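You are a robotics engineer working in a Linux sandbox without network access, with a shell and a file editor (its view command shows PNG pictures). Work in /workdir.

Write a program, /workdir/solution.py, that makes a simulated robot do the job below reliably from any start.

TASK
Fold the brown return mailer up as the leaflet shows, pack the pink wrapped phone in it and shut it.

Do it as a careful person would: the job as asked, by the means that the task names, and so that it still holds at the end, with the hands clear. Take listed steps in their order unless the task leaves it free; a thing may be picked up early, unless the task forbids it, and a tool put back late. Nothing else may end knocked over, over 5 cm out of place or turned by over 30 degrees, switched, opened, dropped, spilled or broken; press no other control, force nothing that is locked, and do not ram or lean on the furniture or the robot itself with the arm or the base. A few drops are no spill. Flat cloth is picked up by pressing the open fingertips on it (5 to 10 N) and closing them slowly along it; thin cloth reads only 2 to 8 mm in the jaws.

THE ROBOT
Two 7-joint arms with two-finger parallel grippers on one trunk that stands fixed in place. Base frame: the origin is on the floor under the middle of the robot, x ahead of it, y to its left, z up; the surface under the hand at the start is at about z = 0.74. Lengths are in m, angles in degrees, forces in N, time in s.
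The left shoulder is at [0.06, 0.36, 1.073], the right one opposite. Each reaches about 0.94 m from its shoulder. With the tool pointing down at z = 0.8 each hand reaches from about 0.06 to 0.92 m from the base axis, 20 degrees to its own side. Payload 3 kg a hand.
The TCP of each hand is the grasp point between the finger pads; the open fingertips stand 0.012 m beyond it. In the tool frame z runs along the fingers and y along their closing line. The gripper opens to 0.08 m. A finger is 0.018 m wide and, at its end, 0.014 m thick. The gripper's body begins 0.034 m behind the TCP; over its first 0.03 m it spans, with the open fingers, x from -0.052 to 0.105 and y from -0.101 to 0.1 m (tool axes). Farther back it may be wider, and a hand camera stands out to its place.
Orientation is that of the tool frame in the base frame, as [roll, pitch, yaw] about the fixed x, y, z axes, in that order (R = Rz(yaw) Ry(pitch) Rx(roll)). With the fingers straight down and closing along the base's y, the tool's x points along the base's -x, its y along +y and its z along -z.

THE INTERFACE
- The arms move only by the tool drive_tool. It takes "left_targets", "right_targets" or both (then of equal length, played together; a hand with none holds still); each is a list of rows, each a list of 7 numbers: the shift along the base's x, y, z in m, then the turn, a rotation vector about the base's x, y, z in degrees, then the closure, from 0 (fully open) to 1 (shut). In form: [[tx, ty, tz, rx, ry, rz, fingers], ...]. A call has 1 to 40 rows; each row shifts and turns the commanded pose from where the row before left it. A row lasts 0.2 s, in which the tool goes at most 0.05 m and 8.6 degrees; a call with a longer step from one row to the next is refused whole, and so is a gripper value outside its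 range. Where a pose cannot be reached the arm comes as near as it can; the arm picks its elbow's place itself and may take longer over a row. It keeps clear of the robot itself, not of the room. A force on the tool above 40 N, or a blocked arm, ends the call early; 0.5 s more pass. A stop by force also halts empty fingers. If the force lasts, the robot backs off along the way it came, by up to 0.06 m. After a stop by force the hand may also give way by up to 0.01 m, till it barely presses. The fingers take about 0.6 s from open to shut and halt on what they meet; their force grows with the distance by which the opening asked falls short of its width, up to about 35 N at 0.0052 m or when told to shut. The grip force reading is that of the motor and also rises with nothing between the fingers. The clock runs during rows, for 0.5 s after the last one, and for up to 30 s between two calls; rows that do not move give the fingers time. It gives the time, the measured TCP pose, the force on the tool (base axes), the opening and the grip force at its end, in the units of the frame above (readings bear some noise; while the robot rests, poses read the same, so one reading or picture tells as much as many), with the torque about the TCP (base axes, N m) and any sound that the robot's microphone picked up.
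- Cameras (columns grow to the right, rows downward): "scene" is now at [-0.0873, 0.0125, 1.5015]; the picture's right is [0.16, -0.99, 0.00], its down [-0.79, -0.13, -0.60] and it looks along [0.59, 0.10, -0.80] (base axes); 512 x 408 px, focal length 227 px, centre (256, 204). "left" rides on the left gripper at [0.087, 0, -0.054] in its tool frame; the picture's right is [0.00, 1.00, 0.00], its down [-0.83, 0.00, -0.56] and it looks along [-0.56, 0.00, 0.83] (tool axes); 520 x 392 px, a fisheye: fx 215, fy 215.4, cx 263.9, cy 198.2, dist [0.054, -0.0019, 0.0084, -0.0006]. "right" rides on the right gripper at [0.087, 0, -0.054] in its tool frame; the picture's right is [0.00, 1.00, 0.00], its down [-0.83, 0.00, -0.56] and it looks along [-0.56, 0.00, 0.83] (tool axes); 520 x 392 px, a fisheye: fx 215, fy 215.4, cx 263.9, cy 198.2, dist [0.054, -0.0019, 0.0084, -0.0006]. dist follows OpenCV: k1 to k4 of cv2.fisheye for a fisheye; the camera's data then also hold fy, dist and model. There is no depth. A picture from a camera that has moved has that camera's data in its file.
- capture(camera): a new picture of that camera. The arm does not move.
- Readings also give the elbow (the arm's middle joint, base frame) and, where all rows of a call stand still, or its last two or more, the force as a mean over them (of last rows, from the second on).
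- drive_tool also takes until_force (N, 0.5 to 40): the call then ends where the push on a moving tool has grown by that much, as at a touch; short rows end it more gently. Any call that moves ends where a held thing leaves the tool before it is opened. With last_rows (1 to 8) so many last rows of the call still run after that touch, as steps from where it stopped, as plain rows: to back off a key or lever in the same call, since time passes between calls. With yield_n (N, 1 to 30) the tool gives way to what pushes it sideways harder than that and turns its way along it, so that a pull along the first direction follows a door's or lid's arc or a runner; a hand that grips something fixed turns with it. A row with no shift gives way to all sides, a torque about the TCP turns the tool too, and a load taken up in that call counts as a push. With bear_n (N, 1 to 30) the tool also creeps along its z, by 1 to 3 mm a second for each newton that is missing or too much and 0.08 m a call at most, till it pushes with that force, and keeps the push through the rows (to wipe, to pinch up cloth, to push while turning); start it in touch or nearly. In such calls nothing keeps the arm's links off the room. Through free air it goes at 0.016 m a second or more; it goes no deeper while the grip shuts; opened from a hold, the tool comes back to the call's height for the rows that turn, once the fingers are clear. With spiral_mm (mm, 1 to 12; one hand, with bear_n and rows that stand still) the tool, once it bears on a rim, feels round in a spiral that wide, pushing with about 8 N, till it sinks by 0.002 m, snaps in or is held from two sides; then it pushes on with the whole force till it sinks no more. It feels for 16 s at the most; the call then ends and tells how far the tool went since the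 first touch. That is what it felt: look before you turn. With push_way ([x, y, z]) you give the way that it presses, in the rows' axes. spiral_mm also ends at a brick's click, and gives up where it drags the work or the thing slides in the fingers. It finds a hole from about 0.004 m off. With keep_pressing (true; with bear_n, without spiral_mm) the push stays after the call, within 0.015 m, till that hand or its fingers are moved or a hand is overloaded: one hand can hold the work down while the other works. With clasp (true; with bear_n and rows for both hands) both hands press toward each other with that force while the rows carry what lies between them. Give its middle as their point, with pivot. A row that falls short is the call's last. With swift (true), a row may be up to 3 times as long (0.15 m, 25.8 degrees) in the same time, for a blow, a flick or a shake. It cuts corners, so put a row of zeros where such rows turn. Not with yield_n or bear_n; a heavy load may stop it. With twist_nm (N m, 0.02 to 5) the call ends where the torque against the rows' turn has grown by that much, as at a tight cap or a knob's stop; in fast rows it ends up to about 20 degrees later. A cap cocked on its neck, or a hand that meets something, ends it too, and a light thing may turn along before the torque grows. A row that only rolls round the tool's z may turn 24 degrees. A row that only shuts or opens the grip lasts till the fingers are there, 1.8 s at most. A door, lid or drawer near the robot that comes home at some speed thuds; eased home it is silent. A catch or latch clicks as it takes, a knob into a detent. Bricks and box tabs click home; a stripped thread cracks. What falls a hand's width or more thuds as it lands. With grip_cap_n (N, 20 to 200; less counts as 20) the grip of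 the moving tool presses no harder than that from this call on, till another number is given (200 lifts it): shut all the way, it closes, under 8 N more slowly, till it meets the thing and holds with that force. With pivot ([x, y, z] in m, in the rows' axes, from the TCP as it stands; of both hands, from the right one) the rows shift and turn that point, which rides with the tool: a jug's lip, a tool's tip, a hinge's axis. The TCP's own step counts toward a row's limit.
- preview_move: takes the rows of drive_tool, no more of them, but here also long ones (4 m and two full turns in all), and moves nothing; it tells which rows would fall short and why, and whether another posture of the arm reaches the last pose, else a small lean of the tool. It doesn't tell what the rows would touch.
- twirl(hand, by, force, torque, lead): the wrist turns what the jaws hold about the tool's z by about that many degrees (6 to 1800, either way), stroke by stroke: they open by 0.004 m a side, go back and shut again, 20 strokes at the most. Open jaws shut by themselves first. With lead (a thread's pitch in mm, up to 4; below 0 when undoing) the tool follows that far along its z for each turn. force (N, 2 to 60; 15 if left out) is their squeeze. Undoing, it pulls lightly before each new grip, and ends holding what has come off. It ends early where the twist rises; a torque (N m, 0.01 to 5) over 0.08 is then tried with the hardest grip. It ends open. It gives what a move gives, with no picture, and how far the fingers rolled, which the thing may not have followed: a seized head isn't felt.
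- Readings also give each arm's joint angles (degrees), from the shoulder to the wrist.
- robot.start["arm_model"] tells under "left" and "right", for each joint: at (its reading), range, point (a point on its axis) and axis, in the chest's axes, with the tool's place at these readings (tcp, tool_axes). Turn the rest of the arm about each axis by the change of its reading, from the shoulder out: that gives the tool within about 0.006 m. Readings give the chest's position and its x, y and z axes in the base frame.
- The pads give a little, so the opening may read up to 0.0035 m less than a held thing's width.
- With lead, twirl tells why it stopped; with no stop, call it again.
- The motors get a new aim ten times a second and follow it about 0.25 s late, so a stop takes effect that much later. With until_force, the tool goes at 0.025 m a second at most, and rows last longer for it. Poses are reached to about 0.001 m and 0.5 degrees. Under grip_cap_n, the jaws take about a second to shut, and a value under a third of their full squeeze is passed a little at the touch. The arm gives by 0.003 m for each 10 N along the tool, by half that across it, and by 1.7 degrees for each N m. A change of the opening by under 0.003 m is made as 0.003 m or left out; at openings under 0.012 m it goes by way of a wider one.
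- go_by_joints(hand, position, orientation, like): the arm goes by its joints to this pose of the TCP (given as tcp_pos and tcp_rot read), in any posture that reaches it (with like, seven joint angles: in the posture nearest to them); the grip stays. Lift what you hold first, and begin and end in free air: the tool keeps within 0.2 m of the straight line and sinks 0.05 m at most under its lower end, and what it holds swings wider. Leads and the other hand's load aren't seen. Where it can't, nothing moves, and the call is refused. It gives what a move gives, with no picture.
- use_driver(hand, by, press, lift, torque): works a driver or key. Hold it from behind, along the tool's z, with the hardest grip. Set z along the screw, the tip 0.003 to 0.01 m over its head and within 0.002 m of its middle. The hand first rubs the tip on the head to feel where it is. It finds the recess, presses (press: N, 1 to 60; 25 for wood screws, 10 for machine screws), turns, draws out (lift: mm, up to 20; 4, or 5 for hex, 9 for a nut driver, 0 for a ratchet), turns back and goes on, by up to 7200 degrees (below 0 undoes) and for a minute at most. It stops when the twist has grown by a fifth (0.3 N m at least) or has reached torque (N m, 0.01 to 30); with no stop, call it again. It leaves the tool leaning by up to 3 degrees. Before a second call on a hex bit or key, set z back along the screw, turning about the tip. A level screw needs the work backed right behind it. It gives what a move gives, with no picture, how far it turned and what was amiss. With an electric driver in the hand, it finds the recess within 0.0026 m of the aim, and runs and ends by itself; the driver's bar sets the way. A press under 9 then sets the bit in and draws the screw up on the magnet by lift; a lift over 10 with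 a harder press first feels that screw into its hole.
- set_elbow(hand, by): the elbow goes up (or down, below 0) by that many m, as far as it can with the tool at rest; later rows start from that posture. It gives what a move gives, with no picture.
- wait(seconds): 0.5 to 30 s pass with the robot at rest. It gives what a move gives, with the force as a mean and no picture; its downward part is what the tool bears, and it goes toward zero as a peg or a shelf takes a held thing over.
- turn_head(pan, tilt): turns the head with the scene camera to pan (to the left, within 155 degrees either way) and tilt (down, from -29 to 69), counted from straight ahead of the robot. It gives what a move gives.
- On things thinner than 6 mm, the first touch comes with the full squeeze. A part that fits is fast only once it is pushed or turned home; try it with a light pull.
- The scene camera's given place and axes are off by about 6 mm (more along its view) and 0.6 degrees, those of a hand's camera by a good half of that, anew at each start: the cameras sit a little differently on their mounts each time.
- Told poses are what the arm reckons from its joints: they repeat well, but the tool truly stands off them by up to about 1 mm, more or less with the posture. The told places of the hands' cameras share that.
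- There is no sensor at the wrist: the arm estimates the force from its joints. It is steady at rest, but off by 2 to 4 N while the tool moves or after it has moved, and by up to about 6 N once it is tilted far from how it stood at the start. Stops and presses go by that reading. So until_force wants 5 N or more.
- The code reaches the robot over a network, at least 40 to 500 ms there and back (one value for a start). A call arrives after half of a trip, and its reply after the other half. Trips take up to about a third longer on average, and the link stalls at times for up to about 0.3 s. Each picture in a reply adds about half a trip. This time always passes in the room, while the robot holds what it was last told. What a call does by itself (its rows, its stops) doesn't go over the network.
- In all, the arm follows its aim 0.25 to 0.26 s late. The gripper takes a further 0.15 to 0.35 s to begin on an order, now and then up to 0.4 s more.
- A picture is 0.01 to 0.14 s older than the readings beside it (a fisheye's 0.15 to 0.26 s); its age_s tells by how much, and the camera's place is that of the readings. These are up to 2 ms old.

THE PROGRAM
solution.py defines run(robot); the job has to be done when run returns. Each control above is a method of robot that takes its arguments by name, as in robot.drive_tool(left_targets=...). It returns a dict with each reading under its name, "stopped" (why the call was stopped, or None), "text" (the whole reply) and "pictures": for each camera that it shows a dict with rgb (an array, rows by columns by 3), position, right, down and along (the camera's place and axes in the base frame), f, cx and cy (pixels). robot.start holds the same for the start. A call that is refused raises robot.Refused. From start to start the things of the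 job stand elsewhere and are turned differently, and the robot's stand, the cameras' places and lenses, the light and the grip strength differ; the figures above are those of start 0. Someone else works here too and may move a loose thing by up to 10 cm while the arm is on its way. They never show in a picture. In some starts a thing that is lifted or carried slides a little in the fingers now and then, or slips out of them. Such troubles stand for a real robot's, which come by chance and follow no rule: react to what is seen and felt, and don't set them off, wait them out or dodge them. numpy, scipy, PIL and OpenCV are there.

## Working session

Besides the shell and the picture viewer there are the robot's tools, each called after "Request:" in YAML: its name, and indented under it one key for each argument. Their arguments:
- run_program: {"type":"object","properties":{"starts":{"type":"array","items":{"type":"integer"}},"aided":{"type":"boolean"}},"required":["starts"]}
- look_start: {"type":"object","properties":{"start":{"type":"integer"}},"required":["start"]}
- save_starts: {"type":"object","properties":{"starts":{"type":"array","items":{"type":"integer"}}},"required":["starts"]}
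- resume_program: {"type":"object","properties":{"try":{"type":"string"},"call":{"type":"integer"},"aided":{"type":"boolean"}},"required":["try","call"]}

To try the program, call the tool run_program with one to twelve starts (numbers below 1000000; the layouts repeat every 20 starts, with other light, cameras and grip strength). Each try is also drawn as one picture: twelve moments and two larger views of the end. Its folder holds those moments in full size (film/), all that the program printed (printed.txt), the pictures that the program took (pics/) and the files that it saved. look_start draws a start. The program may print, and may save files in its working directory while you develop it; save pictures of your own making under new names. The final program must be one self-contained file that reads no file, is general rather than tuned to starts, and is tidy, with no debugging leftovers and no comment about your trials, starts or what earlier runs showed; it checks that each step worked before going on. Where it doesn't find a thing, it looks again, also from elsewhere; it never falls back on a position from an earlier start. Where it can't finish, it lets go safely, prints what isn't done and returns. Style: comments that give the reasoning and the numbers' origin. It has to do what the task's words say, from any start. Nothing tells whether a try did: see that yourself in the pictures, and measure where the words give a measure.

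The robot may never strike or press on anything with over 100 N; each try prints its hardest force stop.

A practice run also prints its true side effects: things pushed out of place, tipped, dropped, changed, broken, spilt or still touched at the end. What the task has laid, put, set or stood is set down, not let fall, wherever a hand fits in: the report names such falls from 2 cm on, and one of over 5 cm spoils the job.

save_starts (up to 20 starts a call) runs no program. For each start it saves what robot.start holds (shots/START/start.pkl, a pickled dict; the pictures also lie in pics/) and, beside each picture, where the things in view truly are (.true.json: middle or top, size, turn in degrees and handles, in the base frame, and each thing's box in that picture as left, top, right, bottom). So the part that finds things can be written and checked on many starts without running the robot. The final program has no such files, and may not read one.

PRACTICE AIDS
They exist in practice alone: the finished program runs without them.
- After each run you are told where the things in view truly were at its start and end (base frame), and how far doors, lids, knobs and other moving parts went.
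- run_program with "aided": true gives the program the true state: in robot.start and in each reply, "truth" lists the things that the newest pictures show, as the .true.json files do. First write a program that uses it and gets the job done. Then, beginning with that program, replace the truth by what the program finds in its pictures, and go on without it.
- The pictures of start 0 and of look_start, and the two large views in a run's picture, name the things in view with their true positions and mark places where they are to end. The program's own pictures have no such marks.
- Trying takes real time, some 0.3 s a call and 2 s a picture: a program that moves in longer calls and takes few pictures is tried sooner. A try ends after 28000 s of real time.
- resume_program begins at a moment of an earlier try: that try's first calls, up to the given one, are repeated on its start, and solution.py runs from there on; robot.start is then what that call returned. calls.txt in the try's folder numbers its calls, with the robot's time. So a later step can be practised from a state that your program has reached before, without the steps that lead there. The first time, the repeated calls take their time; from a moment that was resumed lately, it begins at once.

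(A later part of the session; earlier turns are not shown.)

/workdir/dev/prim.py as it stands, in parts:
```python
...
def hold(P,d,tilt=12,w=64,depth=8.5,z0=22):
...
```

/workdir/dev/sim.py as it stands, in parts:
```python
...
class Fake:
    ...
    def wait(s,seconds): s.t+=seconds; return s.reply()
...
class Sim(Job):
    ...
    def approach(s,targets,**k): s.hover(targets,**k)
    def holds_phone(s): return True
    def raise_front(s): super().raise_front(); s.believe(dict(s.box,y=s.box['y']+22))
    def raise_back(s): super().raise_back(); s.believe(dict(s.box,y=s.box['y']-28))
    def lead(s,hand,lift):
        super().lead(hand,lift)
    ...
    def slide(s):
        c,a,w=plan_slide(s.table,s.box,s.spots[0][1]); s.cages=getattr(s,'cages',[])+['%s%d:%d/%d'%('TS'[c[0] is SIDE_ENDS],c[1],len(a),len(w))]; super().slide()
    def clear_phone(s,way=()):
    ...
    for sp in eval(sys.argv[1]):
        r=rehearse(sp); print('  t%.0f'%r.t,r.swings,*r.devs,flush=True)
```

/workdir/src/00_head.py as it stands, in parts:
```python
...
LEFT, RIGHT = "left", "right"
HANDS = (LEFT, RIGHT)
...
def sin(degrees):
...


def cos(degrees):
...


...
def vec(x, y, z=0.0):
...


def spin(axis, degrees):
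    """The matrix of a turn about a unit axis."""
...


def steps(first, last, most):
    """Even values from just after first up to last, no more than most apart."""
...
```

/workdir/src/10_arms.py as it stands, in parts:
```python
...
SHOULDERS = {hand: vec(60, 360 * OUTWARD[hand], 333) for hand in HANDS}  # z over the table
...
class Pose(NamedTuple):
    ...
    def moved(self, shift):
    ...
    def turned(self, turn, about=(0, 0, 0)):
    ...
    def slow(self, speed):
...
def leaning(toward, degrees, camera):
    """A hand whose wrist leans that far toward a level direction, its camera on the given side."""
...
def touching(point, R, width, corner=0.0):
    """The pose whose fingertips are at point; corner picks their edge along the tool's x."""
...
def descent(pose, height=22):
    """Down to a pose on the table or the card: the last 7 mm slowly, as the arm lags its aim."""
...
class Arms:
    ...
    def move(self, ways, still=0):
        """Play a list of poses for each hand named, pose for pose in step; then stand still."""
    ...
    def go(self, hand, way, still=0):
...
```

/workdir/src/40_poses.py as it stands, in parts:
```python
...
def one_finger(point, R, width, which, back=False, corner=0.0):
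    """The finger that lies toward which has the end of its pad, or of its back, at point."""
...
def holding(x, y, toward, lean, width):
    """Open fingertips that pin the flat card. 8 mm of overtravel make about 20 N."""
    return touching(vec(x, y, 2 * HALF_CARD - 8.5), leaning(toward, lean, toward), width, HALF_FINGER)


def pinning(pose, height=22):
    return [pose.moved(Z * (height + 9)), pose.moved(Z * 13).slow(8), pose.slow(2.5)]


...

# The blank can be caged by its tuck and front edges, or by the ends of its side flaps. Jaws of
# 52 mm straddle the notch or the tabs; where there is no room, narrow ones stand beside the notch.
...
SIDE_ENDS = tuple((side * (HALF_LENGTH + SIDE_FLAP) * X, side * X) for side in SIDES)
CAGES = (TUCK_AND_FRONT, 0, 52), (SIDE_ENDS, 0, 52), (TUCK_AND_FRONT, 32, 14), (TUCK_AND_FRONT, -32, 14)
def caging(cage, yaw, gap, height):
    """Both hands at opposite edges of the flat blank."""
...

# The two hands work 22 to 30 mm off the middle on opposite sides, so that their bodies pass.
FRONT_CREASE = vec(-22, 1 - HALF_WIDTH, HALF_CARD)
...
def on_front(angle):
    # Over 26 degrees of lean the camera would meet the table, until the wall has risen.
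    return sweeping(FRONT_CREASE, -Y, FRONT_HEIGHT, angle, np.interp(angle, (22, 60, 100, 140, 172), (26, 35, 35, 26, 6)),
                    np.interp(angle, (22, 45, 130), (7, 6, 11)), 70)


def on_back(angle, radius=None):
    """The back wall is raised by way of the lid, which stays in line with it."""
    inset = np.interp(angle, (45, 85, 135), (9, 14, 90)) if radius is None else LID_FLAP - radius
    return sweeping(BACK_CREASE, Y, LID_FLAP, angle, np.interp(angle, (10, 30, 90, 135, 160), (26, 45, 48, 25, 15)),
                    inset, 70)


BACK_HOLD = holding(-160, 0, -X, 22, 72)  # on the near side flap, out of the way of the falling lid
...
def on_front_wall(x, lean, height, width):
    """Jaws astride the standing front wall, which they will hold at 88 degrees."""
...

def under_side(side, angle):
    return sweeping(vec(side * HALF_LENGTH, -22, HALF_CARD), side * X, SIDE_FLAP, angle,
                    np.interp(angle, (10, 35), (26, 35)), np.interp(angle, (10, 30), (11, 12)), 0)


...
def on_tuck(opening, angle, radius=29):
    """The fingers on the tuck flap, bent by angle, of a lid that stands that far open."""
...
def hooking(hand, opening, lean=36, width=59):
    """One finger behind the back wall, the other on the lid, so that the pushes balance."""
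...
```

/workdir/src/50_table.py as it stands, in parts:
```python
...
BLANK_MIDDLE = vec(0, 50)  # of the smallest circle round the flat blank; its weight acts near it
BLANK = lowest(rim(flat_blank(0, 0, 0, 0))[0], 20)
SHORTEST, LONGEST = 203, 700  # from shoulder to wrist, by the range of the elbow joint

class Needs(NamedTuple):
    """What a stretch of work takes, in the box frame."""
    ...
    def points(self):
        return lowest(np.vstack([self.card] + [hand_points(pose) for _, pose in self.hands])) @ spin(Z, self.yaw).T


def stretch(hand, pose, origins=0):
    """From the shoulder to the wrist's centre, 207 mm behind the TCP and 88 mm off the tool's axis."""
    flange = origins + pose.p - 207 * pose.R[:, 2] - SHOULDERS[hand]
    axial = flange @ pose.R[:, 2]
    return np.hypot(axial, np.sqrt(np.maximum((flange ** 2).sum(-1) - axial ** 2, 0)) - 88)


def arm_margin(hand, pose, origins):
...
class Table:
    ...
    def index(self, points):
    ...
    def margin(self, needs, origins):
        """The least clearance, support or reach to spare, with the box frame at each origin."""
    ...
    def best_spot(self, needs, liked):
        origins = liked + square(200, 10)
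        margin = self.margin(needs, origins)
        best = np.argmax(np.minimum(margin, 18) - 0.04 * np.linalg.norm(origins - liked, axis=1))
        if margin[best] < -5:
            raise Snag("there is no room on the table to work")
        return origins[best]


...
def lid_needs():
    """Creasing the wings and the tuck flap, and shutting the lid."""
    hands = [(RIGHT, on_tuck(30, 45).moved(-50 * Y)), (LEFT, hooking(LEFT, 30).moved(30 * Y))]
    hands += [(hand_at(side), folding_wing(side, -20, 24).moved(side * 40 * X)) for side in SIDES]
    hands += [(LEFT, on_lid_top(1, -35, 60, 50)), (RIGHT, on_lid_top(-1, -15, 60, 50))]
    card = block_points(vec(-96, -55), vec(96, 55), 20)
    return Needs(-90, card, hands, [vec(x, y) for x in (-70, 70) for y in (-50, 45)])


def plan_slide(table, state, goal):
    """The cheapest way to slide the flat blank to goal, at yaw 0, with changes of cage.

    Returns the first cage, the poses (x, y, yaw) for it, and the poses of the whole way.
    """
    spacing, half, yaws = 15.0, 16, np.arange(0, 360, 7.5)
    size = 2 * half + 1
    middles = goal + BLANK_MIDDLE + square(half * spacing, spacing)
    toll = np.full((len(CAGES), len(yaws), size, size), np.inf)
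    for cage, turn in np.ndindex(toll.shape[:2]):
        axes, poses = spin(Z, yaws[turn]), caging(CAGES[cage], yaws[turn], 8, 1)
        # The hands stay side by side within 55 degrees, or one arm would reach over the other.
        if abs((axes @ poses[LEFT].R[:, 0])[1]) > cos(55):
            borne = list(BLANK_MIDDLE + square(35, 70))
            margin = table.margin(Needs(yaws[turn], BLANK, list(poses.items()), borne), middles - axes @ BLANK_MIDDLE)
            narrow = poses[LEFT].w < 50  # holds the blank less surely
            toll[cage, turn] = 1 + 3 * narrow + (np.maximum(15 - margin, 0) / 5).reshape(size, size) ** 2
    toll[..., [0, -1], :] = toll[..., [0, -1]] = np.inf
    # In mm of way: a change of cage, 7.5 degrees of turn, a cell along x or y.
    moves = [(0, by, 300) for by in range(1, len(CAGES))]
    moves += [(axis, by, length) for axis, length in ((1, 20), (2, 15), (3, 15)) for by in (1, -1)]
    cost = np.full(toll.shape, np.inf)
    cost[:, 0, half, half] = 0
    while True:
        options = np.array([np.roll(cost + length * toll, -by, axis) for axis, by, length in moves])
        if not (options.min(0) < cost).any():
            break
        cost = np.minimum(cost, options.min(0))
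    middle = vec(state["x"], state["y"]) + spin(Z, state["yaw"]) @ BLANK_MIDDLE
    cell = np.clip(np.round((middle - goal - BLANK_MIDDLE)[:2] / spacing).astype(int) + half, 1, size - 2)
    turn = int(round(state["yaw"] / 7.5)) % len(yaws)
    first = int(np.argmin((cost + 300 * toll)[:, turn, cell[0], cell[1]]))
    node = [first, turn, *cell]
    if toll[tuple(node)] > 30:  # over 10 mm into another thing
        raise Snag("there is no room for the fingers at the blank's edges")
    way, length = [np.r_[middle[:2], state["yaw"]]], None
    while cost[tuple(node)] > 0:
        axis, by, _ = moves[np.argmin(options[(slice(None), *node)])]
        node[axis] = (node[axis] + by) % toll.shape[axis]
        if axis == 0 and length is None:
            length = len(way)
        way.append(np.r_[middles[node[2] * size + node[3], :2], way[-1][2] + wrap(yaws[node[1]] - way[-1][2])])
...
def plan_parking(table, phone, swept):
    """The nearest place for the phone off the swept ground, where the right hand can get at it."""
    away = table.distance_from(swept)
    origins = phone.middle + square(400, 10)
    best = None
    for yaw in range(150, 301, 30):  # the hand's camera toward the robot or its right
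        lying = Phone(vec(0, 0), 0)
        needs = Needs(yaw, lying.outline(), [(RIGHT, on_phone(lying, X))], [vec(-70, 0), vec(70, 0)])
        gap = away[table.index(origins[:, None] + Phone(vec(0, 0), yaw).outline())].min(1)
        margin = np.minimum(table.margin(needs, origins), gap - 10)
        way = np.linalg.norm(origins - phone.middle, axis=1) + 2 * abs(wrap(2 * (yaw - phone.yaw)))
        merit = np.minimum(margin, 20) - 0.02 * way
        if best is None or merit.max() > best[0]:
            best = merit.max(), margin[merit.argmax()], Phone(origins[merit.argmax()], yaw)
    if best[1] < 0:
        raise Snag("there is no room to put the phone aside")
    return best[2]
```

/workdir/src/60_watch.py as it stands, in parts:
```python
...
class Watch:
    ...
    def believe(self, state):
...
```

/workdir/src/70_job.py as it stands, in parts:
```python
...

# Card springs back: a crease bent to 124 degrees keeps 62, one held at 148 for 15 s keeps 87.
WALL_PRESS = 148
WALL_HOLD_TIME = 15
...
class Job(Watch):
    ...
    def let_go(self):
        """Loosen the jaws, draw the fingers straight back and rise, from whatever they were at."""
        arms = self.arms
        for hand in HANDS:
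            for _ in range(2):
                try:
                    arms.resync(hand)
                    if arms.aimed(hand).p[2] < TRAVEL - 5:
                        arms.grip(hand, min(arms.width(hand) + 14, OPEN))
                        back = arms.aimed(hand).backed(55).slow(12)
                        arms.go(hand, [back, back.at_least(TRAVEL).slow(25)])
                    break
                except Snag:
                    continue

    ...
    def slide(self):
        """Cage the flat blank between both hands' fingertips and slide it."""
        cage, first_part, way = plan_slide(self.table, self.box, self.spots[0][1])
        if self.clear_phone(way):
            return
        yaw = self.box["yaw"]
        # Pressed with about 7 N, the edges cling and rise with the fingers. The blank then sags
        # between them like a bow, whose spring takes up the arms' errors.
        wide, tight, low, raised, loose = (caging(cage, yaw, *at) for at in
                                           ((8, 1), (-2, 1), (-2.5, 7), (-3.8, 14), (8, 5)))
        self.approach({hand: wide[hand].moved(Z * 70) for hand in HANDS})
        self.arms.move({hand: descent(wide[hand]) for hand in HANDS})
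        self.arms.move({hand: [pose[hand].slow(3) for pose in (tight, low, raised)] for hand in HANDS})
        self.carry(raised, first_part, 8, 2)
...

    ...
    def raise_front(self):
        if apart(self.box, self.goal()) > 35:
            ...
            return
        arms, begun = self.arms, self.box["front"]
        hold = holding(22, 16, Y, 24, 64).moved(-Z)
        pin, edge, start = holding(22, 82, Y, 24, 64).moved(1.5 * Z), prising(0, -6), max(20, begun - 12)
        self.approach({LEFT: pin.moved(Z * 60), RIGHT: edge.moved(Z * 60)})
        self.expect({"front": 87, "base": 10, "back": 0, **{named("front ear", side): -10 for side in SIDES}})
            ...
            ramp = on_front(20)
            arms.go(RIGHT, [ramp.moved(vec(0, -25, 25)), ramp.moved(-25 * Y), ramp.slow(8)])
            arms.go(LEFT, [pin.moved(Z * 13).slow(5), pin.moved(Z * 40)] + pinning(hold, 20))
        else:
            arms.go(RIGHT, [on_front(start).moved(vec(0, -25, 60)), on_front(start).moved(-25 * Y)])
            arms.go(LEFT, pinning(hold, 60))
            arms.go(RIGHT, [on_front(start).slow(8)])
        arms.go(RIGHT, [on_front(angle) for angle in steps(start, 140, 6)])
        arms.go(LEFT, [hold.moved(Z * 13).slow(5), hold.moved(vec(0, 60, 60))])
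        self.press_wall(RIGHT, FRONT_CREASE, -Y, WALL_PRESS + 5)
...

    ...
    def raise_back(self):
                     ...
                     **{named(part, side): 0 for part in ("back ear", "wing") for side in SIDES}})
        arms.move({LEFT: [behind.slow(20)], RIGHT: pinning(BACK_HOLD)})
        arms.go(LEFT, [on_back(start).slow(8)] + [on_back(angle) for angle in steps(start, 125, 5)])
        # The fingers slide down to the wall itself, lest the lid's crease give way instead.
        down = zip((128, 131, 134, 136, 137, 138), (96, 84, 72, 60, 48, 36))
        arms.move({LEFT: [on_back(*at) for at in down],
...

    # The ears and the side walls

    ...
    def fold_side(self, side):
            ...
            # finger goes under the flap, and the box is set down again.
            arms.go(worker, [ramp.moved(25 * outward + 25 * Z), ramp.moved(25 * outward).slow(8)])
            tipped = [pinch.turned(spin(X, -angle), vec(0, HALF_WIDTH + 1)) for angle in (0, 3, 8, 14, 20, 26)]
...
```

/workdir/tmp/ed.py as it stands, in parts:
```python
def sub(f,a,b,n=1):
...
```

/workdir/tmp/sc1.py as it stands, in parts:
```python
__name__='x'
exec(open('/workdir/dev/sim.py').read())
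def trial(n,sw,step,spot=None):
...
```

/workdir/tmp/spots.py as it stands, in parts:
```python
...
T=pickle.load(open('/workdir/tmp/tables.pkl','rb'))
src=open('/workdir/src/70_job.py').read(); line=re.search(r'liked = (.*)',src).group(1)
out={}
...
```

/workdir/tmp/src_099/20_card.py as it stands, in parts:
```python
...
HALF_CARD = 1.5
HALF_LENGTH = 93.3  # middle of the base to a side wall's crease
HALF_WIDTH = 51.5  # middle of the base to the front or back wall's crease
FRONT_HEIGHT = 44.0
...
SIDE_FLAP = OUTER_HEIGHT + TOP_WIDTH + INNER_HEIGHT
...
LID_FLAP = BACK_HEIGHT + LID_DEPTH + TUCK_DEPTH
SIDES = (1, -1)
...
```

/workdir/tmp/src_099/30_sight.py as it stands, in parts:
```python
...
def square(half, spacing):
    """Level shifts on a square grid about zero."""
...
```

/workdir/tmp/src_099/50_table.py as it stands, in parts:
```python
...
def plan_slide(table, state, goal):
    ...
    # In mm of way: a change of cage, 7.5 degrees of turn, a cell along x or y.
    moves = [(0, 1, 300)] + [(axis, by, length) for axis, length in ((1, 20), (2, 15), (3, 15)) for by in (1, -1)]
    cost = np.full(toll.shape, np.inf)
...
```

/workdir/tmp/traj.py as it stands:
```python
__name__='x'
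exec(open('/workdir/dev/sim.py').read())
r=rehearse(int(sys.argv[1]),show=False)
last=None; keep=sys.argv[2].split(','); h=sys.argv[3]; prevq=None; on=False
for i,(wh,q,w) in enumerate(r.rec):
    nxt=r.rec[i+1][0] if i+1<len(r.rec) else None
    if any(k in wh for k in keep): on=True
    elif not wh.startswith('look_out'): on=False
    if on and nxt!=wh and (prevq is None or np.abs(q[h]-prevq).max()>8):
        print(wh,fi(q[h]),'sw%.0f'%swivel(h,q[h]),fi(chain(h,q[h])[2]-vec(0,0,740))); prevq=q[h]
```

```bash
cd /workdir; export OMP_NUM_THREADS=1; python3 tmp/lg.py 100_start2 40 169 | grep -v "go_b" | grep -v ",22[0-9] F.*,2[12][0-9] F" | cut -c1-170 | awk 'NR<=44'; python3 tmp/lg.py 100_start4 60 107 | grep -v "go_b" | grep -v ",22[0-9] F.*,2[12][0-9] F" | cut -c1-170
```

```text
40 driv 64 l:-77,182,220 F1,-0,-0 w80 r:162,-215,22 F-0,-1,1 w80  | 411,101,-28
41 driv 65 r:162,-215,22 F-0,-1,1 w55  | 411,101,-28
42 driv 67 l:-77,182,220 F1,-0,0 w80 r:162,-216,54 F2,0,-2 w55  | 411,101,-28
43 driv 71 l:-77,182,220 F1,-1,-1 w80 r:34,-311,55 F2,2,-2 w55  | 411,101,-28
44 driv 73 r:34,-312,22 F1,-1,-2 w55  | 411,101,-28
45 driv 74 r:34,-312,22 F1,-1,-1 w62  | 411,101,-28
46 driv 76 r:34,-311,64 F2,1,0 w62  | 411,101,-28 right hand out of reach, approached as far as the arm can: row 5 (row 5: joint 4 at its end (1 is at the shoulder); shor
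47 driv 78 r:34,-311,65 F1,0,0 w77  | 411,101,-28
48 driv 79 r:34,-311,66 F1,0,1 w77  | 411,101,-28 right hand out of reach, approached as far as the arm can: row 1 (row 1: joint 4 at its end (1 is at the shoulder); shor
49 driv 80 r:34,-311,66 F1,0,1 w79  | 411,101,-28
50 driv 81 l:-78,182,220 F1,-0,-1 w80 r:34,-311,67 F1,-0,-1 w79  | 411,101,-28 right hand out of reach, approached as far as the arm can: row 1 (row 1: joint 4 at its end
53 driv 86 l:-77,183,220 F1,0,-0 w80 r:34,-311,70 F0,-0,-1 w79  | 411,101,-28 right hand out of reach, approached as far as the arm can: row 1 (row 1: joint 4 at its end 
63 driv 103 l:-0,252,83 F1,0,0 w52 r:0,-112,83 F0,0,0 w52  | 411,101,-28
69 driv 109 l:1,252,14 F1,-0,1 w52 r:-1,-112,13 F1,1,-0 w52  | 411,101,-28
70 driv 112 l:1,237,27 F0,1,-1 w52 r:-0,-104,26 F0,0,-1 w52  | 412,104,-28
71 driv 117 l:-118,215,27 F0,0,-1 w52 r:43,-85,26 F-0,0,-0 w52  | 412,104,-28
72 driv 119 l:-124,227,57 F0,1,-0 w52 r:48,-96,57 F1,-0,-1 w52  | 412,104,-28
79 driv 130 l:0,251,83 F-1,0,1 w52 r:0,-113,83 F1,-1,-0 w52  | 412,104,-28
84 driv 135 l:1,252,14 F0,-0,0 w52 r:-0,-113,14 F0,1,-0 w52  | 412,104,-28
85 driv 138 l:1,243,26 F-0,8,-1 w52 r:-0,-105,25 F2,-8,-1 w52  lid=6 bwall=5 | 412,105,-28
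86 driv 143 l:-115,221,26 F-0,-1,-1 w52 r:46,-79,26 F1,0,-1 w52  lid=0 bwall=0 | 407,100,-28
87 driv 146 l:-121,232,56 F1,-0,-1 w52 r:52,-89,57 F-0,1,-2 w52  | 407,100,-28
95 driv 159 l:1,253,84 F0,-1,1 w52 r:1,-112,83 F1,1,1 w52  | 407,100,-28
100 driv 164 l:1,253,14 F1,-0,2 w52 r:-2,-112,14 F1,0,-0 w52  | 407,100,-28
101 driv 167 l:0,243,26 F-1,8,-1 w52 r:-2,-104,26 F0,-8,-1 w52  lid=6 bwall=5 | 408,101,-28
102 driv 172 l:-105,229,27 F1,-1,-1 w52 r:39,-79,26 F1,0,-0 w52  lid=0 bwall=0 | 408,98,-25
103 driv 174 l:-110,240,58 F1,-0,-1 w52 r:44,-90,57 F1,2,-0 w52  | 408,98,-25
110 driv 185 l:1,252,83 F-0,0,0 w52 r:-1,-112,84 F1,1,1 w52  | 408,98,-25
115 driv 190 l:1,253,13 F-0,1,-0 w52 r:-1,-113,13 F1,1,1 w52  | 408,98,-25
116 driv 193 l:-4,234,26 F-0,1,0 w52 r:-0,-105,26 F2,0,-1 w52  | 411,102,-26
117 driv 198 l:-111,222,26 F1,-1,-1 w52 r:40,-84,26 F1,1,-0 w52  | 411,102,-26
118 driv 200 l:-116,233,56 F-0,-0,-2 w52 r:45,-94,57 F1,2,-1 w52  | 411,102,-26
120 driv 203 l:-95,189,219 F0,0,0 w80 r:47,-98,220 F0,1,-0 w79  | 411,102,-26
125 driv 211 l:-2,251,83 F0,-0,-0 w52 r:-0,-113,83 F1,1,-1 w52  | 411,102,-26
130 driv 216 l:-2,251,13 F0,0,-0 w52 r:-1,-113,13 F-0,1,-2 w52  | 411,102,-26
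131 driv 218 l:2,243,26 F0,8,-2 w52 r:-2,-105,25 F0,-7,-1 w52  lid=5 bwall=4 | 411,103,-25
132 driv 223 l:-111,219,26 F-0,-0,-0 w52 r:41,-87,26 F-0,-0,-1 w52  lid=0 bwall=0 | 412,105,-26
133 driv 225 l:-116,230,57 F0,0,-2 w52 r:46,-98,57 F1,-0,-2 w52  | 412,105,-26
141 driv 238 l:-2,252,83 F1,0,1 w52 r:1,-113,83 F1,-0,0 w52  | 412,105,-26
146 driv 243 l:-1,252,13 F1,-1,1 w52 r:0,-113,13 F-0,-0,1 w52  | 412,105,-26
147 driv 246 l:-0,243,26 F-1,8,-1 w52 r:1,-104,25 F2,-7,-0 w52  lid=6 bwall=5 | 412,106,-26
148 driv 250 l:-71,245,26 F1,-1,-1 w52 r:29,-80,26 F1,-1,0 w52  lid=0 bwall=0 | 406,95,-17
149 driv 252 l:-74,256,57 F-0,0,-2 w52 r:33,-92,57 F0,-1,-2 w52  | 406,95,-17
150 driv 254 l:-74,257,219 F-0,-1,-1 w52 r:32,-92,220 F1,-1,-1 w52  | 406,95,-17
66 driv 93 l:-1,253,12 F-0,-1,-0 w52 r:1,-113,13 F-1,0,0 w52  | 565,133,35
67 driv 96 l:-0,245,24 F1,8,-1 w52 r:1,-105,26 F-1,-7,-1 w52  | 565,133,35
68 driv 103 l:2,233,26 F1,1,-1 w52 r:-114,-87,26 F-1,1,-0 w52  | 537,130,20
69 driv 105 l:7,245,57 F0,-1,-1 w52 r:-118,-99,57 F0,-1,-1 w52  | 537,130,20
70 driv 107 l:7,245,219 F-1,-0,-1 w52 r:-118,-98,220 F-0,0,-1 w52  | 537,130,20
73 driv 110 l:-10,199,219 F1,-0,-0 w80 r:-119,-102,220 F-0,1,-1 w80  | 537,130,20
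77 driv 115 l:-1,253,219 F1,-3,-0 w52 r:0,-112,220 F-1,1,0 w52  | 537,130,20
78 driv 117 l:-1,253,82 F-0,-1,0 w52 r:-0,-112,83 F-0,0,-0 w52  | 537,130,20
84 driv 122 l:-0,253,13 F1,-1,0 w52 r:-1,-112,13 F-0,1,-0 w52  | 537,130,20
85 driv 124 l:-0,244,25 F1,8,-2 w52 r:-0,-106,25 F-0,-8,-1 w52  | 537,130,20
86 driv 130 l:-40,234,26 F1,1,-0 w52 r:-76,-106,26 F-1,1,0 w52  | 525,123,6
87 driv 132 l:-39,245,56 F1,-1,-0 w52 r:-78,-119,56 F-1,1,0 w52  | 525,123,6
95 driv 142 l:-0,253,82 F0,1,-1 w52 r:-1,-112,83 F-0,-0,-1 w52  | 525,123,6
99 driv 145 l:0,253,13 F-0,0,-0 w52 r:-1,-112,13 F-1,1,0 w52  | 525,123,6
100 driv 147 l:0,244,25 F-1,9,-1 w52 r:-1,-106,25 F-1,-9,-2 w52  lid=3 bwall=3 | 526,124,6
101 driv 151 l:0,244,26 F1,9,-0 w52 r:-1,-105,26 F-2,-8,-1 w52  lid=6 bwall=5 | 461,111,0
102 driv 153 l:1,254,56 F1,-0,-2 w52 r:-0,-112,57 F-2,0,-1 w52  lid=1 bwall=0 | 460,110,0
104 driv 156 l:0,204,219 F1,-0,-2 w80 r:-1,-117,220 F-1,1,0 w80  | 460,110,0
```

```bash
cd /workdir; cat rs.sh mk.sh; ls dev | tr '\n' ' '; grep -n "SPLIT" -r dev/*.py | head -3; sed -n '/^class Spy/,/^def jt/p' dev/dev.py 2>/dev/null | head -50; python3 tmp/lg.py 100_start1 62 142 | grep -v "go_b" | grep -v ",22[0-9] F.*,2[12][0-9] F" | cut -c1-200
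```

```text
#!/bin/bash
# usage: rs.sh run call "flags" [extra dev files] : builds a solution that resumes from runs/run/snap_call.pkl
cd /workdir
python3 - "$1" "$2" "$3" <<'P'
import sys,glob,zlib,base64
f=glob.glob('runs/%s*/snap_%s.pkl'%(sys.argv[1],sys.argv[2]))[0]
open('dev/c1.py','w').write('RESUME=(%s,"%s")\n%s\n'%(sys.argv[2],base64.b64encode(zlib.compress(open(f,'rb').read())).decode(),sys.argv[3]))
print(f)
P
shift 3
./mk.sh dev/job.py dev/c1.py "$@"
#!/bin/bash
# usage: mk.sh [devfile...]  : builds solution.py from src/ (+ dev hooks)
cd /workdir
if [ $# -eq 0 ]; then cat src/*.py > solution.py; else cat src/*.py dev/hook.py "$@" > solution.py; fi
python3 -m py_compile solution.py && echo built $(wc -l < solution.py)
c1.py cam.py dry.py e1.py e10.py e11.py e12.py e13.py e14.py e15.py e16.py e17.py e18.py e19.py e2.py e20.py e21.py e22.py e23.py e24.py e25.py e26.py e27.py e28.py e29.py e3.py e30.py e31.py e32.py e33.py e34.py e35.py e36.py e37.py e38.py e39.py e4.py e40.py e41.py e42.py e43.py e44.py e45.py e46.py e47.py e48.py e49.py e5.py e50.py e51.py e52.py e53.py e54.py e55.py e56.py e57.py e6.py e7.py e8.py e9.py fk.py geo3.py hook.py job.py kin.py lib0.py lib1.py lib2.py off.py prim.py sim.py sim2.py sim3.py t1.py t2.py t5.py t6.py t7.py dev/hook.py:10:SPLIT={}
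dev/hook.py:22:            if name=='drive_tool' and s.n in SPLIT:
dev/hook.py:23:                k=SPLIT[s.n]; N=len(kw.get('left_targets') or kw['right_targets'])
64 driv 106 l:204,3,13 F1,-0,-0 w52 r:-203,-0,13 F1,1,0 w52  | 461,94,118
65 driv 109 l:194,2,25 F1,1,0 w52 r:-189,0,26 F0,1,-1 w52  | 462,92,118
66 driv 118 l:24,-145,25 F2,-0,0 w52 r:-112,214,26 F-1,-1,-0 w52  | 462,92,118
67 driv 121 l:-22,-159,25 F2,0,0 w52 r:-85,219,26 F1,-0,0 w52  | 462,92,118
68 driv 123 l:-20,-171,55 F1,0,-0 w52 r:-87,232,57 F0,-0,-0 w52  | 462,92,118
82 driv 149 l:203,1,84 F1,-0,-0 w52 r:-204,-0,83 F0,0,0 w52  | 462,92,118
87 driv 156 l:204,2,14 F1,1,1 w52 r:-204,0,13 F1,0,2 w52  | 462,92,118
88 driv 159 l:194,2,26 F9,-0,0 w52 r:-196,0,27 F-9,-1,1 w52  Rinn=6 Linn=6 Rtop=6 Ltop=6 Rout=4 Lout=4 | 462,92,118
89 driv 168 l:194,1,27 F7,2,-0 w52 r:-196,1,26 F-9,1,1 w52  Rinn=10 Rtop=10 Rout=2 | 454,38,49
90 driv 170 l:193,-0,27 F6,1,1 w52 r:-196,2,26 F-8,-1,2 w52  | 462,31,38
91 driv 173 l:204,3,58 F1,0,-1 w52 r:-204,-0,57 F1,-0,0 w52  Linn=1 Rinn=1 Ltop=1 Rtop=1 Lout=1 | 461,29,37
103 driv 192 l:-0,252,134 F0,1,0 w52 r:1,-112,117 F1,1,1 w52  | 461,29,37 left hand out of reach, approached as far as the arm can: row 3 (row 3: the arm would meet the robot's body; short by 0.017 m 
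104 driv 193 l:-0,252,134 F-0,0,-0 w52 r:1,-113,100 F-0,-0,2 w52  | 461,29,37 left hand out of reach, approached as far as the arm can: row 1 (row 1: the arm would meet the robot's body; short by 0.02
105 driv 194 r:1,-112,92 F1,0,2 w52  | 461,29,37 left hand out of reach, approached as far as the arm can: row 1 (row 1: the arm would meet the robot's body; short by 0.025 m and 0.0 degrees)
106 driv 196 l:-1,253,271 F0,0,-1 w52 r:1,-112,92 F-0,-0,1 w52  | 461,29,37
108 driv 205 l:186,299,335 F-0,1,0 w52 r:1,-112,270 F0,2,0 w52  | 461,29,37
110 driv 212 l:93,276,278 F-0,1,1 w52 r:-135,-210,278 F-0,0,0 w52  | 461,29,37
113 driv 218 l:-0,253,88 F-1,-0,-0 w52 r:1,-112,84 F0,0,0 w52  | 461,29,37 left hand out of reach, approached as far as the arm can: row 4 (row 4: the arm would meet the robot's body; short by 0.004 m
114 driv 219  | 461,29,37 left hand out of reach, approached as far as the arm can: row 1 (row 1: the arm would meet the robot's body; short by 0.004 m and 0.0 degrees)
115 driv 220  | 461,29,37 left hand out of reach, approached as far as the arm can: row 1 (row 1: the arm would meet the robot's body; short by 0.004 m and 0.0 degrees)
116 driv 222 l:-0,253,88 F-1,-0,-0 w66 r:1,-112,84 F-0,0,1 w52  | 461,29,37
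117 driv 224 l:-1,253,220 F-0,1,-0 w66 r:1,-112,84 F0,0,1 w52  | 461,29,37
118 driv 227 r:0,-113,83 F0,0,1 w66  | 461,29,37
125 driv 242 l:-0,252,83 F-1,1,-0 w52 r:0,-114,83 F1,1,-1 w52  | 461,29,37
129 driv 246 l:-1,253,13 F-1,-0,-1 w52 r:-0,-113,13 F1,0,0 w52  | 461,29,37
130 driv 249 l:-0,244,25 F-0,10,-0 w52 r:-1,-105,25 F0,-10,-1 w52  | 461,29,37
131 driv 258 l:-1,244,26 F-1,9,-1 w52 r:-0,-105,24 F0,-9,0 w52  | 461,110,0
132 driv 260 l:0,252,57 F-0,0,-1 w52 r:-0,-114,56 F0,0,-1 w52  | 460,110,0
```

```bash
cd /workdir; export OMP_NUM_THREADS=1; cat > /tmp/e.py <<'EOF'
exec(open('tmp/ed.py').read())
import re
s=open('src/40_poses.py').read()
a=s.index('# The blank can be caged'); b=s.index('# The two hands work 22')
s=s[:a]+'''def at_edge(point, outward, camera):
    """The outer finger's pad at an edge of flat card. The lean lifts the other finger over it."""
    return one_finger(point, leaning(outward, 4, camera), 46, outward)


# The blank can be clasped by its tuck and front edges or by the ends of its side flaps, in each
# case beside the notch or the tabs.
CLASPS = (((vec(-23, HALF_WIDTH + LID_FLAP), Y), (vec(-23, -HALF_WIDTH - FRONT_HEIGHT), -Y)),
          tuple((vec(side * (HALF_LENGTH + SIDE_FLAP), 27), side * X) for side in SIDES))


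def clasping(clasp, yaw, gap, height):
    """Both hands at opposite edges of the flat blank, their cameras toward the robot."""
    edges = sorted(clasp, key=lambda edge: -(spin(Z, yaw) @ edge[1])[1])
    camera = np.cross(Z, edges[0][1])
    return {hand: at_edge(edge + outward * gap + Z * height, outward, camera)
            for hand, (edge, outward) in zip(HANDS, edges)}


def prising(angle, push):
    """A pad pushed against the front edge, lifting base and front wall about the back crease."""
    radius = 2 * HALF_WIDTH + FRONT_HEIGHT - push
    return at_edge(vec(25, HALF_WIDTH - radius * cos(angle), 0.8 + radius * sin(angle)), -Y, -X)


'''+s[b:]
open('src/40_poses.py','w').write(s)
sub('40','''    """Open fingertips that pin the flat card. 8 mm of overtravel make about 20 N."""
    return touching(vec(x, y, 2 * HALF_CARD - 8.5),''','''    """Open fingertips that pin the flat card. 7 mm of overtravel make about 18 N."""
    return touching(vec(x, y, 2 * HALF_CARD - 7),''')
sub('40','''    return [pose.moved(Z * (height + 9)), pose.moved(Z * 13).slow(8), pose.slow(2.5)]''',
'''    """The arm is stiffer at the first touch than at rest, so the overtravel is slow."""
    return [pose.moved(Z * (height + 9)), pose.moved(Z * 11).slow(8), pose.slow(1.3)]''')
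sub('50','''def stretch(hand, pose, origins=0):
    """From the shoulder to the wrist's centre, 207 mm behind the TCP and 88 mm off the tool's axis."""
    flange = origins + pose.p - 207 * pose.R[:, 2] - SHOULDERS[hand]
    axial = flange @ pose.R[:, 2]
    return np.hypot(axial, np.sqrt(np.maximum((flange ** 2).sum(-1) - axial ** 2, 0)) - 88)
''','''def wrist(hand, pose, origins=0):
    """From the shoulder to the wrist's centre, 207 mm behind the TCP and 88 mm off the tool's axis."""
    flange = origins + pose.p - 207 * pose.R[:, 2] - SHOULDERS[hand]
    radial = flange - np.multiply.outer(flange @ pose.R[:, 2], pose.R[:, 2])
    return flange - 88 * radial / np.linalg.norm(radial, axis=-1, keepdims=True).clip(88)


def stretch(hand, pose, origins=0):
    return np.linalg.norm(wrist(hand, pose, origins), axis=-1)
''')
sub('50','SHORTEST, LONGEST = 203, 700','SHORTEST, LONGEST = 207, 700')
sub('50','''@ spin(Z, self.yaw).T


''','''@ spin(Z, self.yaw).T

    def cramp(self, origins):
        """How far a wrist comes within 255 mm of its shoulder, where the arm has few postures left."""
        near = [np.linalg.norm(wrist(hand, pose.turned(spin(Z, self.yaw)), origins)[:, :2], axis=1)
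                for hand, pose in self.hands]
        return np.maximum(255 - np.min(near, axis=0), 0)


''')
sub('50','''        best = np.argmax(np.minimum(margin, 18) - 0.04 * np.linalg.norm(origins - liked, axis=1))''',
'''        best = np.argmax(np.minimum(margin, 18) - 0.15 * needs.cramp(origins)
                         - 0.04 * np.linalg.norm(origins - liked, axis=1))''')
sub('50','''    hands = [(RIGHT, on_tuck(30, 45).moved(-50 * Y)), (LEFT, hooking(LEFT, 30).moved(30 * Y))]
''','''    hands = [(LEFT, STEADYING), (RIGHT, on_tuck(30, 45).moved(-50 * Y)), (LEFT, hooking(LEFT, 30).moved(30 * Y))]
''')
sub('40','''def under_side(side, angle):''','''STEADYING = on_front_wall(-58, 36, 31, 44)  # leans out of the way of the hand with the phone


def under_side(side, angle):''')
sub('70','''        arms = self.arms
        pinch = on_front_wall(-58, 36, 31, 44)
        self.approach({LEFT: pinch.moved(Z * 70)})
        arms.go(LEFT, [pinch.moved(Z * 35), pinch.slow(12)])
''','''        arms = self.arms
        self.approach({LEFT: STEADYING.moved(Z * 70)})
        arms.go(LEFT, [STEADYING.moved(Z * 35), STEADYING.slow(12)])
''')
s=open('src/50_table.py').read()
a=s.index('        axes, poses = spin(Z, yaws[turn]), caging'); b=s.index('    toll[..., [0, -1], :]')
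s=s[:a]+'''        axes, poses = spin(Z, yaws[turn]), clasping(CLASPS[clasp], yaws[turn], 8, 1)
        # The hands stay side by side within 55 degrees, or one arm would reach over the other.
        if abs((axes @ poses[LEFT].R[:, 0])[0]) > cos(55):
            needs = Needs(yaws[turn], BLANK, list(poses.items()), list(BLANK_MIDDLE + square(35, 70)))
            origins = middles - axes @ BLANK_MIDDLE
            lack = np.maximum(20 - table.margin(needs, origins), 0)
            toll[clasp, turn].flat = 1 + (lack / 5) ** 2 + (needs.cramp(origins) / 25) ** 2
'''+s[b:]
s=s.replace('''    moves = [(0, by, 300) for by in range(1, len(CAGES))]
    moves += [(axis''','''    moves = [(0, 1, 300)] + [(axis''').replace('CAGES','CLASPS').replace('for cage, turn','for clasp, turn').replace('of cage','of clasp').replace('first cage','first clasp')
s=s.replace('if toll[tuple(node)] > 30:  # over 10 mm into another thing','if toll[tuple(node)] > 50:  # over 10 mm into another thing')
s=s.replace("merit = np.minimum(margin, 20) - 0.02 * way","merit = np.minimum(margin, 20) - 0.3 * needs.cramp(origins) - 0.02 * way")
open('src/50_table.py','w').write(s)
sub('70','"""Cage the flat blank between both hands\' fingertips and slide it."""\n        cage,','"""Clasp the flat blank between both hands\' fingertips and slide it."""\n        clasp,')
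sub('70','''(caging(cage, yaw, *at) for at in
                                           ((8, 1), (-2, 1), (-2.5, 7), (-3.8, 14), (8, 5)))''','''(clasping(clasp, yaw, *at) for at in
                                           ((8, 0.9), (-2.2, 0.9), (-2.6, 6), (-3.6, 12), (8, 5)))''')
sub('70','''        hold = holding(22, 16, Y, 24, 64).moved(-Z)
        pin, edge, start = holding(22, 82, Y, 24, 64).moved(1.5 * Z), prising(0, -6), max(20, begun - 12)
''','''        hold, pin = holding(22, 26, Y, 24, 64), holding(22, 82, Y, 24, 64)
        edge, start = prising(0, -6), max(20, begun - 12)
''')
sub('70','''            arms.go(RIGHT, [ramp.moved(vec(0, -25, 25)), ramp.moved(-25 * Y), ramp.slow(8)])
''','''            arms.go(RIGHT, descent(ramp.moved(-25 * Y)) + [ramp.slow(8)])
''')
sub('70','''            arms.go(RIGHT, [on_front(start).moved(vec(0, -25, 60)), on_front(start).moved(-25 * Y)])
''','''            arms.go(RIGHT, descent(on_front(start).moved(-25 * Y), 60))
''')
s=open('src/70_job.py').read()
a=s.index('        arms.go(RIGHT, [on_front(angle) for angle in steps(start, 140'); b=s.index('    def raise_back')
s=s[:a]+'''        arms.go(RIGHT, [on_front(angle) for angle in steps(start, WALL_PRESS, 6)])
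        arms.wait(WALL_HOLD_TIME)
        arms.go(RIGHT, [on_front(angle) for angle in steps(WALL_PRESS, 70, 7)] + [on_front(70).moved(vec(0, -20, 40))])
        arms.go(LEFT, [hold.moved(Z * 11).slow(5), hold.moved(vec(0, 60, 60))])

'''+s[b:]
a=s.index('        down = zip((128, 131'); b=s.index('    # The ears and the side walls')
s=s[:a]+'''        down = zip((128, 131, 134, 137, 140, 143, 147, WALL_PRESS), (96, 84, 72, 60, 48, 38, 35, 35))
        arms.go(LEFT, [on_back(*at) for at in down])
        arms.wait(WALL_HOLD_TIME)
        up = zip(range(148, 81, -6), (36, 38, 42, 48, 56, 66, 78, 92, 108, 126, 146, 165))
        arms.go(LEFT, [on_back(*at) for at in up] + [on_back(80).moved(vec(0, 20, 30))])
        arms.go(RIGHT, [BACK_HOLD.moved(Z * 11).slow(5), BACK_HOLD.moved(vec(-20, 0, 60))])

'''+s[b:]
s=s.replace('''# Card springs back: a crease bent to 124 degrees keeps 62, one held at 148 for 15 s keeps 87.
WALL_PRESS = 148''','''# Card springs back: a crease bent to 124 degrees keeps 62, one held at 149 for 15 s keeps 87.
WALL_PRESS = 153  # the arm gives by the rest''')
s=s.replace('''        arms.move({LEFT: [behind.slow(20)], RIGHT: pinning(BACK_HOLD)})''','''        arms.move({LEFT: descent(behind), RIGHT: pinning(BACK_HOLD)})''')
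s=s.replace('''            arms.go(worker, [ramp.moved(25 * outward + 25 * Z), ramp.moved(25 * outward).slow(8)])''','''            arms.go(worker, descent(ramp.moved(25 * outward)))''')
s=s.replace('hold.moved(Z * 13).slow(5)','hold.moved(Z * 11).slow(5)').replace('pin.moved(Z * 13)','pin.moved(Z * 11)')
open('src/70_job.py','w').write(s)
sub('40','np.interp(angle, (22, 60, 100, 140, 172), (26, 35, 35, 26, 6))','np.interp(angle, (22, 60, 100, 140), (26, 35, 35, 26))')
sub('40','np.interp(angle, (10, 30, 90, 135, 160), (26, 45, 48, 25, 15))','np.interp(angle, (10, 30, 90, 135), (26, 45, 48, 25))')
s=open('dev/sim.py').read()
s=s.replace("'%s%d:%d/%d'%('TS'[c[0] is SIDE_ENDS],c[1],len(a),len(w))","'%s:%d/%d'%('TS'[c is CLASPS[1]],len(a),len(w))")
s=s.replace("    def raise_front(s): super().raise_front(); s.believe(dict(s.box,y=s.box['y']+22))\n    def raise_back(s): super().raise_back(); s.believe(dict(s.box,y=s.box['y']-28))\n","")
s=s.replace("r.swings,*r.devs","r.swings")
open('dev/sim.py','w').write(s)
EOF
python3 /tmp/e.py; (python3 dev/sim.py "[2,10,15,19,0,1,3,4,6,7]" > tmp/a.txt 2>&1 &  python3 dev/sim.py "[14,18,8,5,9,11,12,13,16,17]" > tmp/b.txt 2>&1; wait); cat tmp/a.txt tmp/b.txt | uniq | cut -c1-160 | grep -v "^  t"
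```

```text
  RESET left hover:2<fold_wing:6
Trying again to fold the lid's wings: a pose is out of reach
  RESET left hover:2<fold_wing:6
Trying again to fold the lid's wings: a pose is out of reach
  RESET left hover:2<fold_wing:6
Trying again to fold the lid's wings: a pose is out of reach
  RESET left hover:2<fold_wing:6
Trying again to fold the lid's wings: a pose is out of reach
SNAG fold the lid's wings it does not work after several tries
2 ['410,120', '445,90', '400,10'] T:12/10 park 616,-231,180 T:12/10
  raise_back:11 gap 11 R3
  raise_back:14 gap 12 R3
  hover:2<fold_wing:6 SHORT l 6
  let_go:10 SHORT l 40
Trying again to slide the blank to a free spot: there is no room for the fingers at the blank's edges
SNAG slide the blank to a free spot it does not work after several tries
10 ['430,110', '435,60', '400,-10']
15 ['490,150', '525,120', '450,100'] T:19/17 park 788,-162,150 T:19/17
  raise_back:11 gap 11 R3
  raise_back:14 gap 12 R3
  RESET left hover:2<fold_wing:6
Trying again to fold the lid's wings: a pose is out of reach
  RESET left hover:2<fold_wing:6
Trying again to fold the lid's wings: a pose is out of reach
  RESET left hover:2<fold_wing:6
Trying again to fold the lid's wings: a pose is out of reach
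  RESET left hover:2<fold_wing:6
Trying again to fold the lid's wings: a pose is out of reach
SNAG fold the lid's wings it does not work after several tries
19 ['420,110', '445,110', '410,10'] S:15/32 park 606,-234,300 S:15/32 T:21/19
  look_out:5 SHORT l 7
  carry:11<slide:13 SHORT l 56
  raise_back:11 gap 11 R3
  raise_back:14 gap 12 R3
  hover:2<fold_wing:6 SHORT l 22
  let_go:10 SHORT l 35
0 ['460,110', '485,140', '450,90'] S:14/29 park 665,-185,180 S:14/29 T:19/17
  slide:11 SHORT l 98
  raise_back:11 gap 11 R3
  raise_back:14 gap 12 R3
1 ['460,110', '465,60', '450,90'] S:18/34 park 649,-258,150 S:18/34 T:20/18
  hover:2<slide:10 SHORT l 2
  raise_back:11 gap 11 R3
  raise_back:14 gap 12 R3
3 ['460,110', '465,190', '450,100'] T:13/11 park 662,-94,180 T:13/11
  raise_back:11 gap 11 R3
  raise_back:14 gap 12 R3
4 ['460,110', '475,140', '450,90'] T:15/13 park 692,-173,150 T:15/13
  raise_back:11 gap 11 R3
  raise_back:14 gap 12 R3
6 ['450,110', '465,150', '440,70'] S:13/26 park 627,-220,210 S:13/26 T:17/15
  carry:11<slide:13 SHORT l 21
  slide:14 SHORT l 7
  raise_back:11 gap 11 R3
  raise_back:14 gap 12 R3
7 ['450,110', '465,140', '410,60'] T:10/8 park 628,-180,270 T:10/8
  raise_back:11 gap 11 R3
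  raise_back:14 gap 12 R3
  RESET right look_out:5
14 ['400,120', '405,90', '370,10'] T:19/53 park 600,-232,180 T:19/53 S:19/36 T:21/19
  look_out:5 SHORT l 8; SHORT r 65; gap 10 R3; hh 1 1.2
  carry:11<slide:13 SHORT l 182
  slide:14 SHORT l 27
  raise_back:11 gap 11 R3
  raise_back:14 gap 12 R3
18 ['520,180', '455,260', '460,140'] T:6/41 S:15/37 T:26/24
  slide:11 SHORT l 30
  raise_back:11 gap 11 R3
  raise_back:14 gap 12 R3
8 ['460,110', '465,130', '450,90'] T:16/14 park 664,-153,180 T:16/14
  raise_back:11 gap 11 R3
  raise_back:14 gap 12 R3
5 ['450,110', '465,70', '440,60'] S:18/32 park 608,-253,180 S:18/32 T:18/16
  carry:11<slide:13 SHORT l 33
  slide:14 SHORT l 11
  raise_back:11 gap 11 R3
  raise_back:14 gap 12 R3
  roll_over:22<fold_side:27 SHORT l 2
9 ['450,110', '465,90', '450,90'] T:10/40 park 616,-227,180 T:10/40 S:19/32 T:17/15
  carry:11<slide:13 SHORT l 18
  slide:14 SHORT l 7
  raise_back:11 gap 11 R3
  raise_back:14 gap 12 R3
11 ['450,110', '465,60', '440,70'] T:16/14 park 643,-263,150 T:16/14
  raise_back:11 gap 11 R3
  raise_back:14 gap 12 R3
12 ['470,110', '465,60', '450,90'] T:15/13 park 344,-162,300 T:15/13
  raise_back:11 gap 11 R3
  raise_back:14 gap 12 R3
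13 ['460,110', '475,90', '450,90'] S:6/24 park 330,-154,240 S:6/24 T:22/20
  raise_back:11 gap 11 R3
  raise_back:14 gap 12 R3
  straighten_back:9<fold_side:26 SHORT r 5
16 ['450,110', '465,130', '450,90'] T:17/15 park 269,-86,270 T:17/15
  raise_back:11 gap 11 R3
  raise_back:14 gap 12 R3
17 ['450,110', '465,90', '450,90'] T:10/8 park 669,-214,150 T:10/8
  raise_back:11 gap 11 R3
  raise_back:14 gap 12 R3
```

```bash
cd /workdir; export OMP_NUM_THREADS=1; (python3 tmp/traj.py 0 slide left | grep -v "gap" | cut -c1-110 | sed -n 1,16p > tmp/a.txt &  python3 tmp/traj.py 6 slide left | cut -c1-110 | sed -n 1,16p > tmp/b.txt; wait); cat tmp/a.txt tmp/b.txt; python3 tmp/traj.py 2 fold_wing left | cut -c1-110 | sed -n 11,24p
```

```text
0 ['460,110', '485,140', '450,90'] S:14/29 park 665,-185,180 S:14/29 T:19/17
hover:2<slide:10 124,-46,-121,122,-52,47,-6 sw38 606,324,85
slide:11 131,-53,-130,119,-59,42,-2 sw39 606,324,15
carry:11<slide:13 150,-57,-128,109,-58,47,8 sw42 620,152,26
look_out:5 99,-51,-83,142,-51,54,-38 sw52 495,210,220
hover:2<slide:10 130,-16,-109,162,-55,16,118 sw15 353,160,85
slide:11 163,-18,-163,160,-74,1,118 sw6 366,256,30
slide:12 157,-16,-154,161,-63,3,109 sw7 374,248,41
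carry:11<slide:13 112,-27,-133,150,-51,21,25 sw20 450,416,41
slide:14 100,-22,-121,153,-41,24,17 sw19 450,427,74
look_out:5 76,-54,-77,150,-50,57,-50 sw54 460,313,220
6 ['450,110', '465,150', '440,70'] S:13/26 park 627,-220,210 S:13/26 T:17/15
hover:2<slide:10 116,-41,-112,142,-60,40,28 sw37 492,257,85
slide:11 127,-47,-126,138,-72,35,34 sw38 492,257,15
carry:11<slide:13 163,-16,-149,161,-68,6,118 sw9 342,187,45
slide:14 130,-5,-109,170,-27,6,85 sw5 335,196,77
look_out:5 90,-58,-78,151,-56,58,-35 sw58 445,226,220
hover:2<slide:10 134,-49,-117,123,-57,50,1 sw43 572,192,85
slide:11 140,-56,-126,120,-64,45,4 sw43 572,192,15
carry:11<slide:13 121,-32,-132,152,-71,20,55 sw24 427,320,26
slide:14 110,-26,-122,156,-59,21,44 sw22 427,331,59
look_out:5 74,-54,-75,152,-50,57,-51 sw54 450,313,220
hover:2<fold_wing:6 163,-83,-91,83,-52,98,-21 sw84 538,-42,192
```

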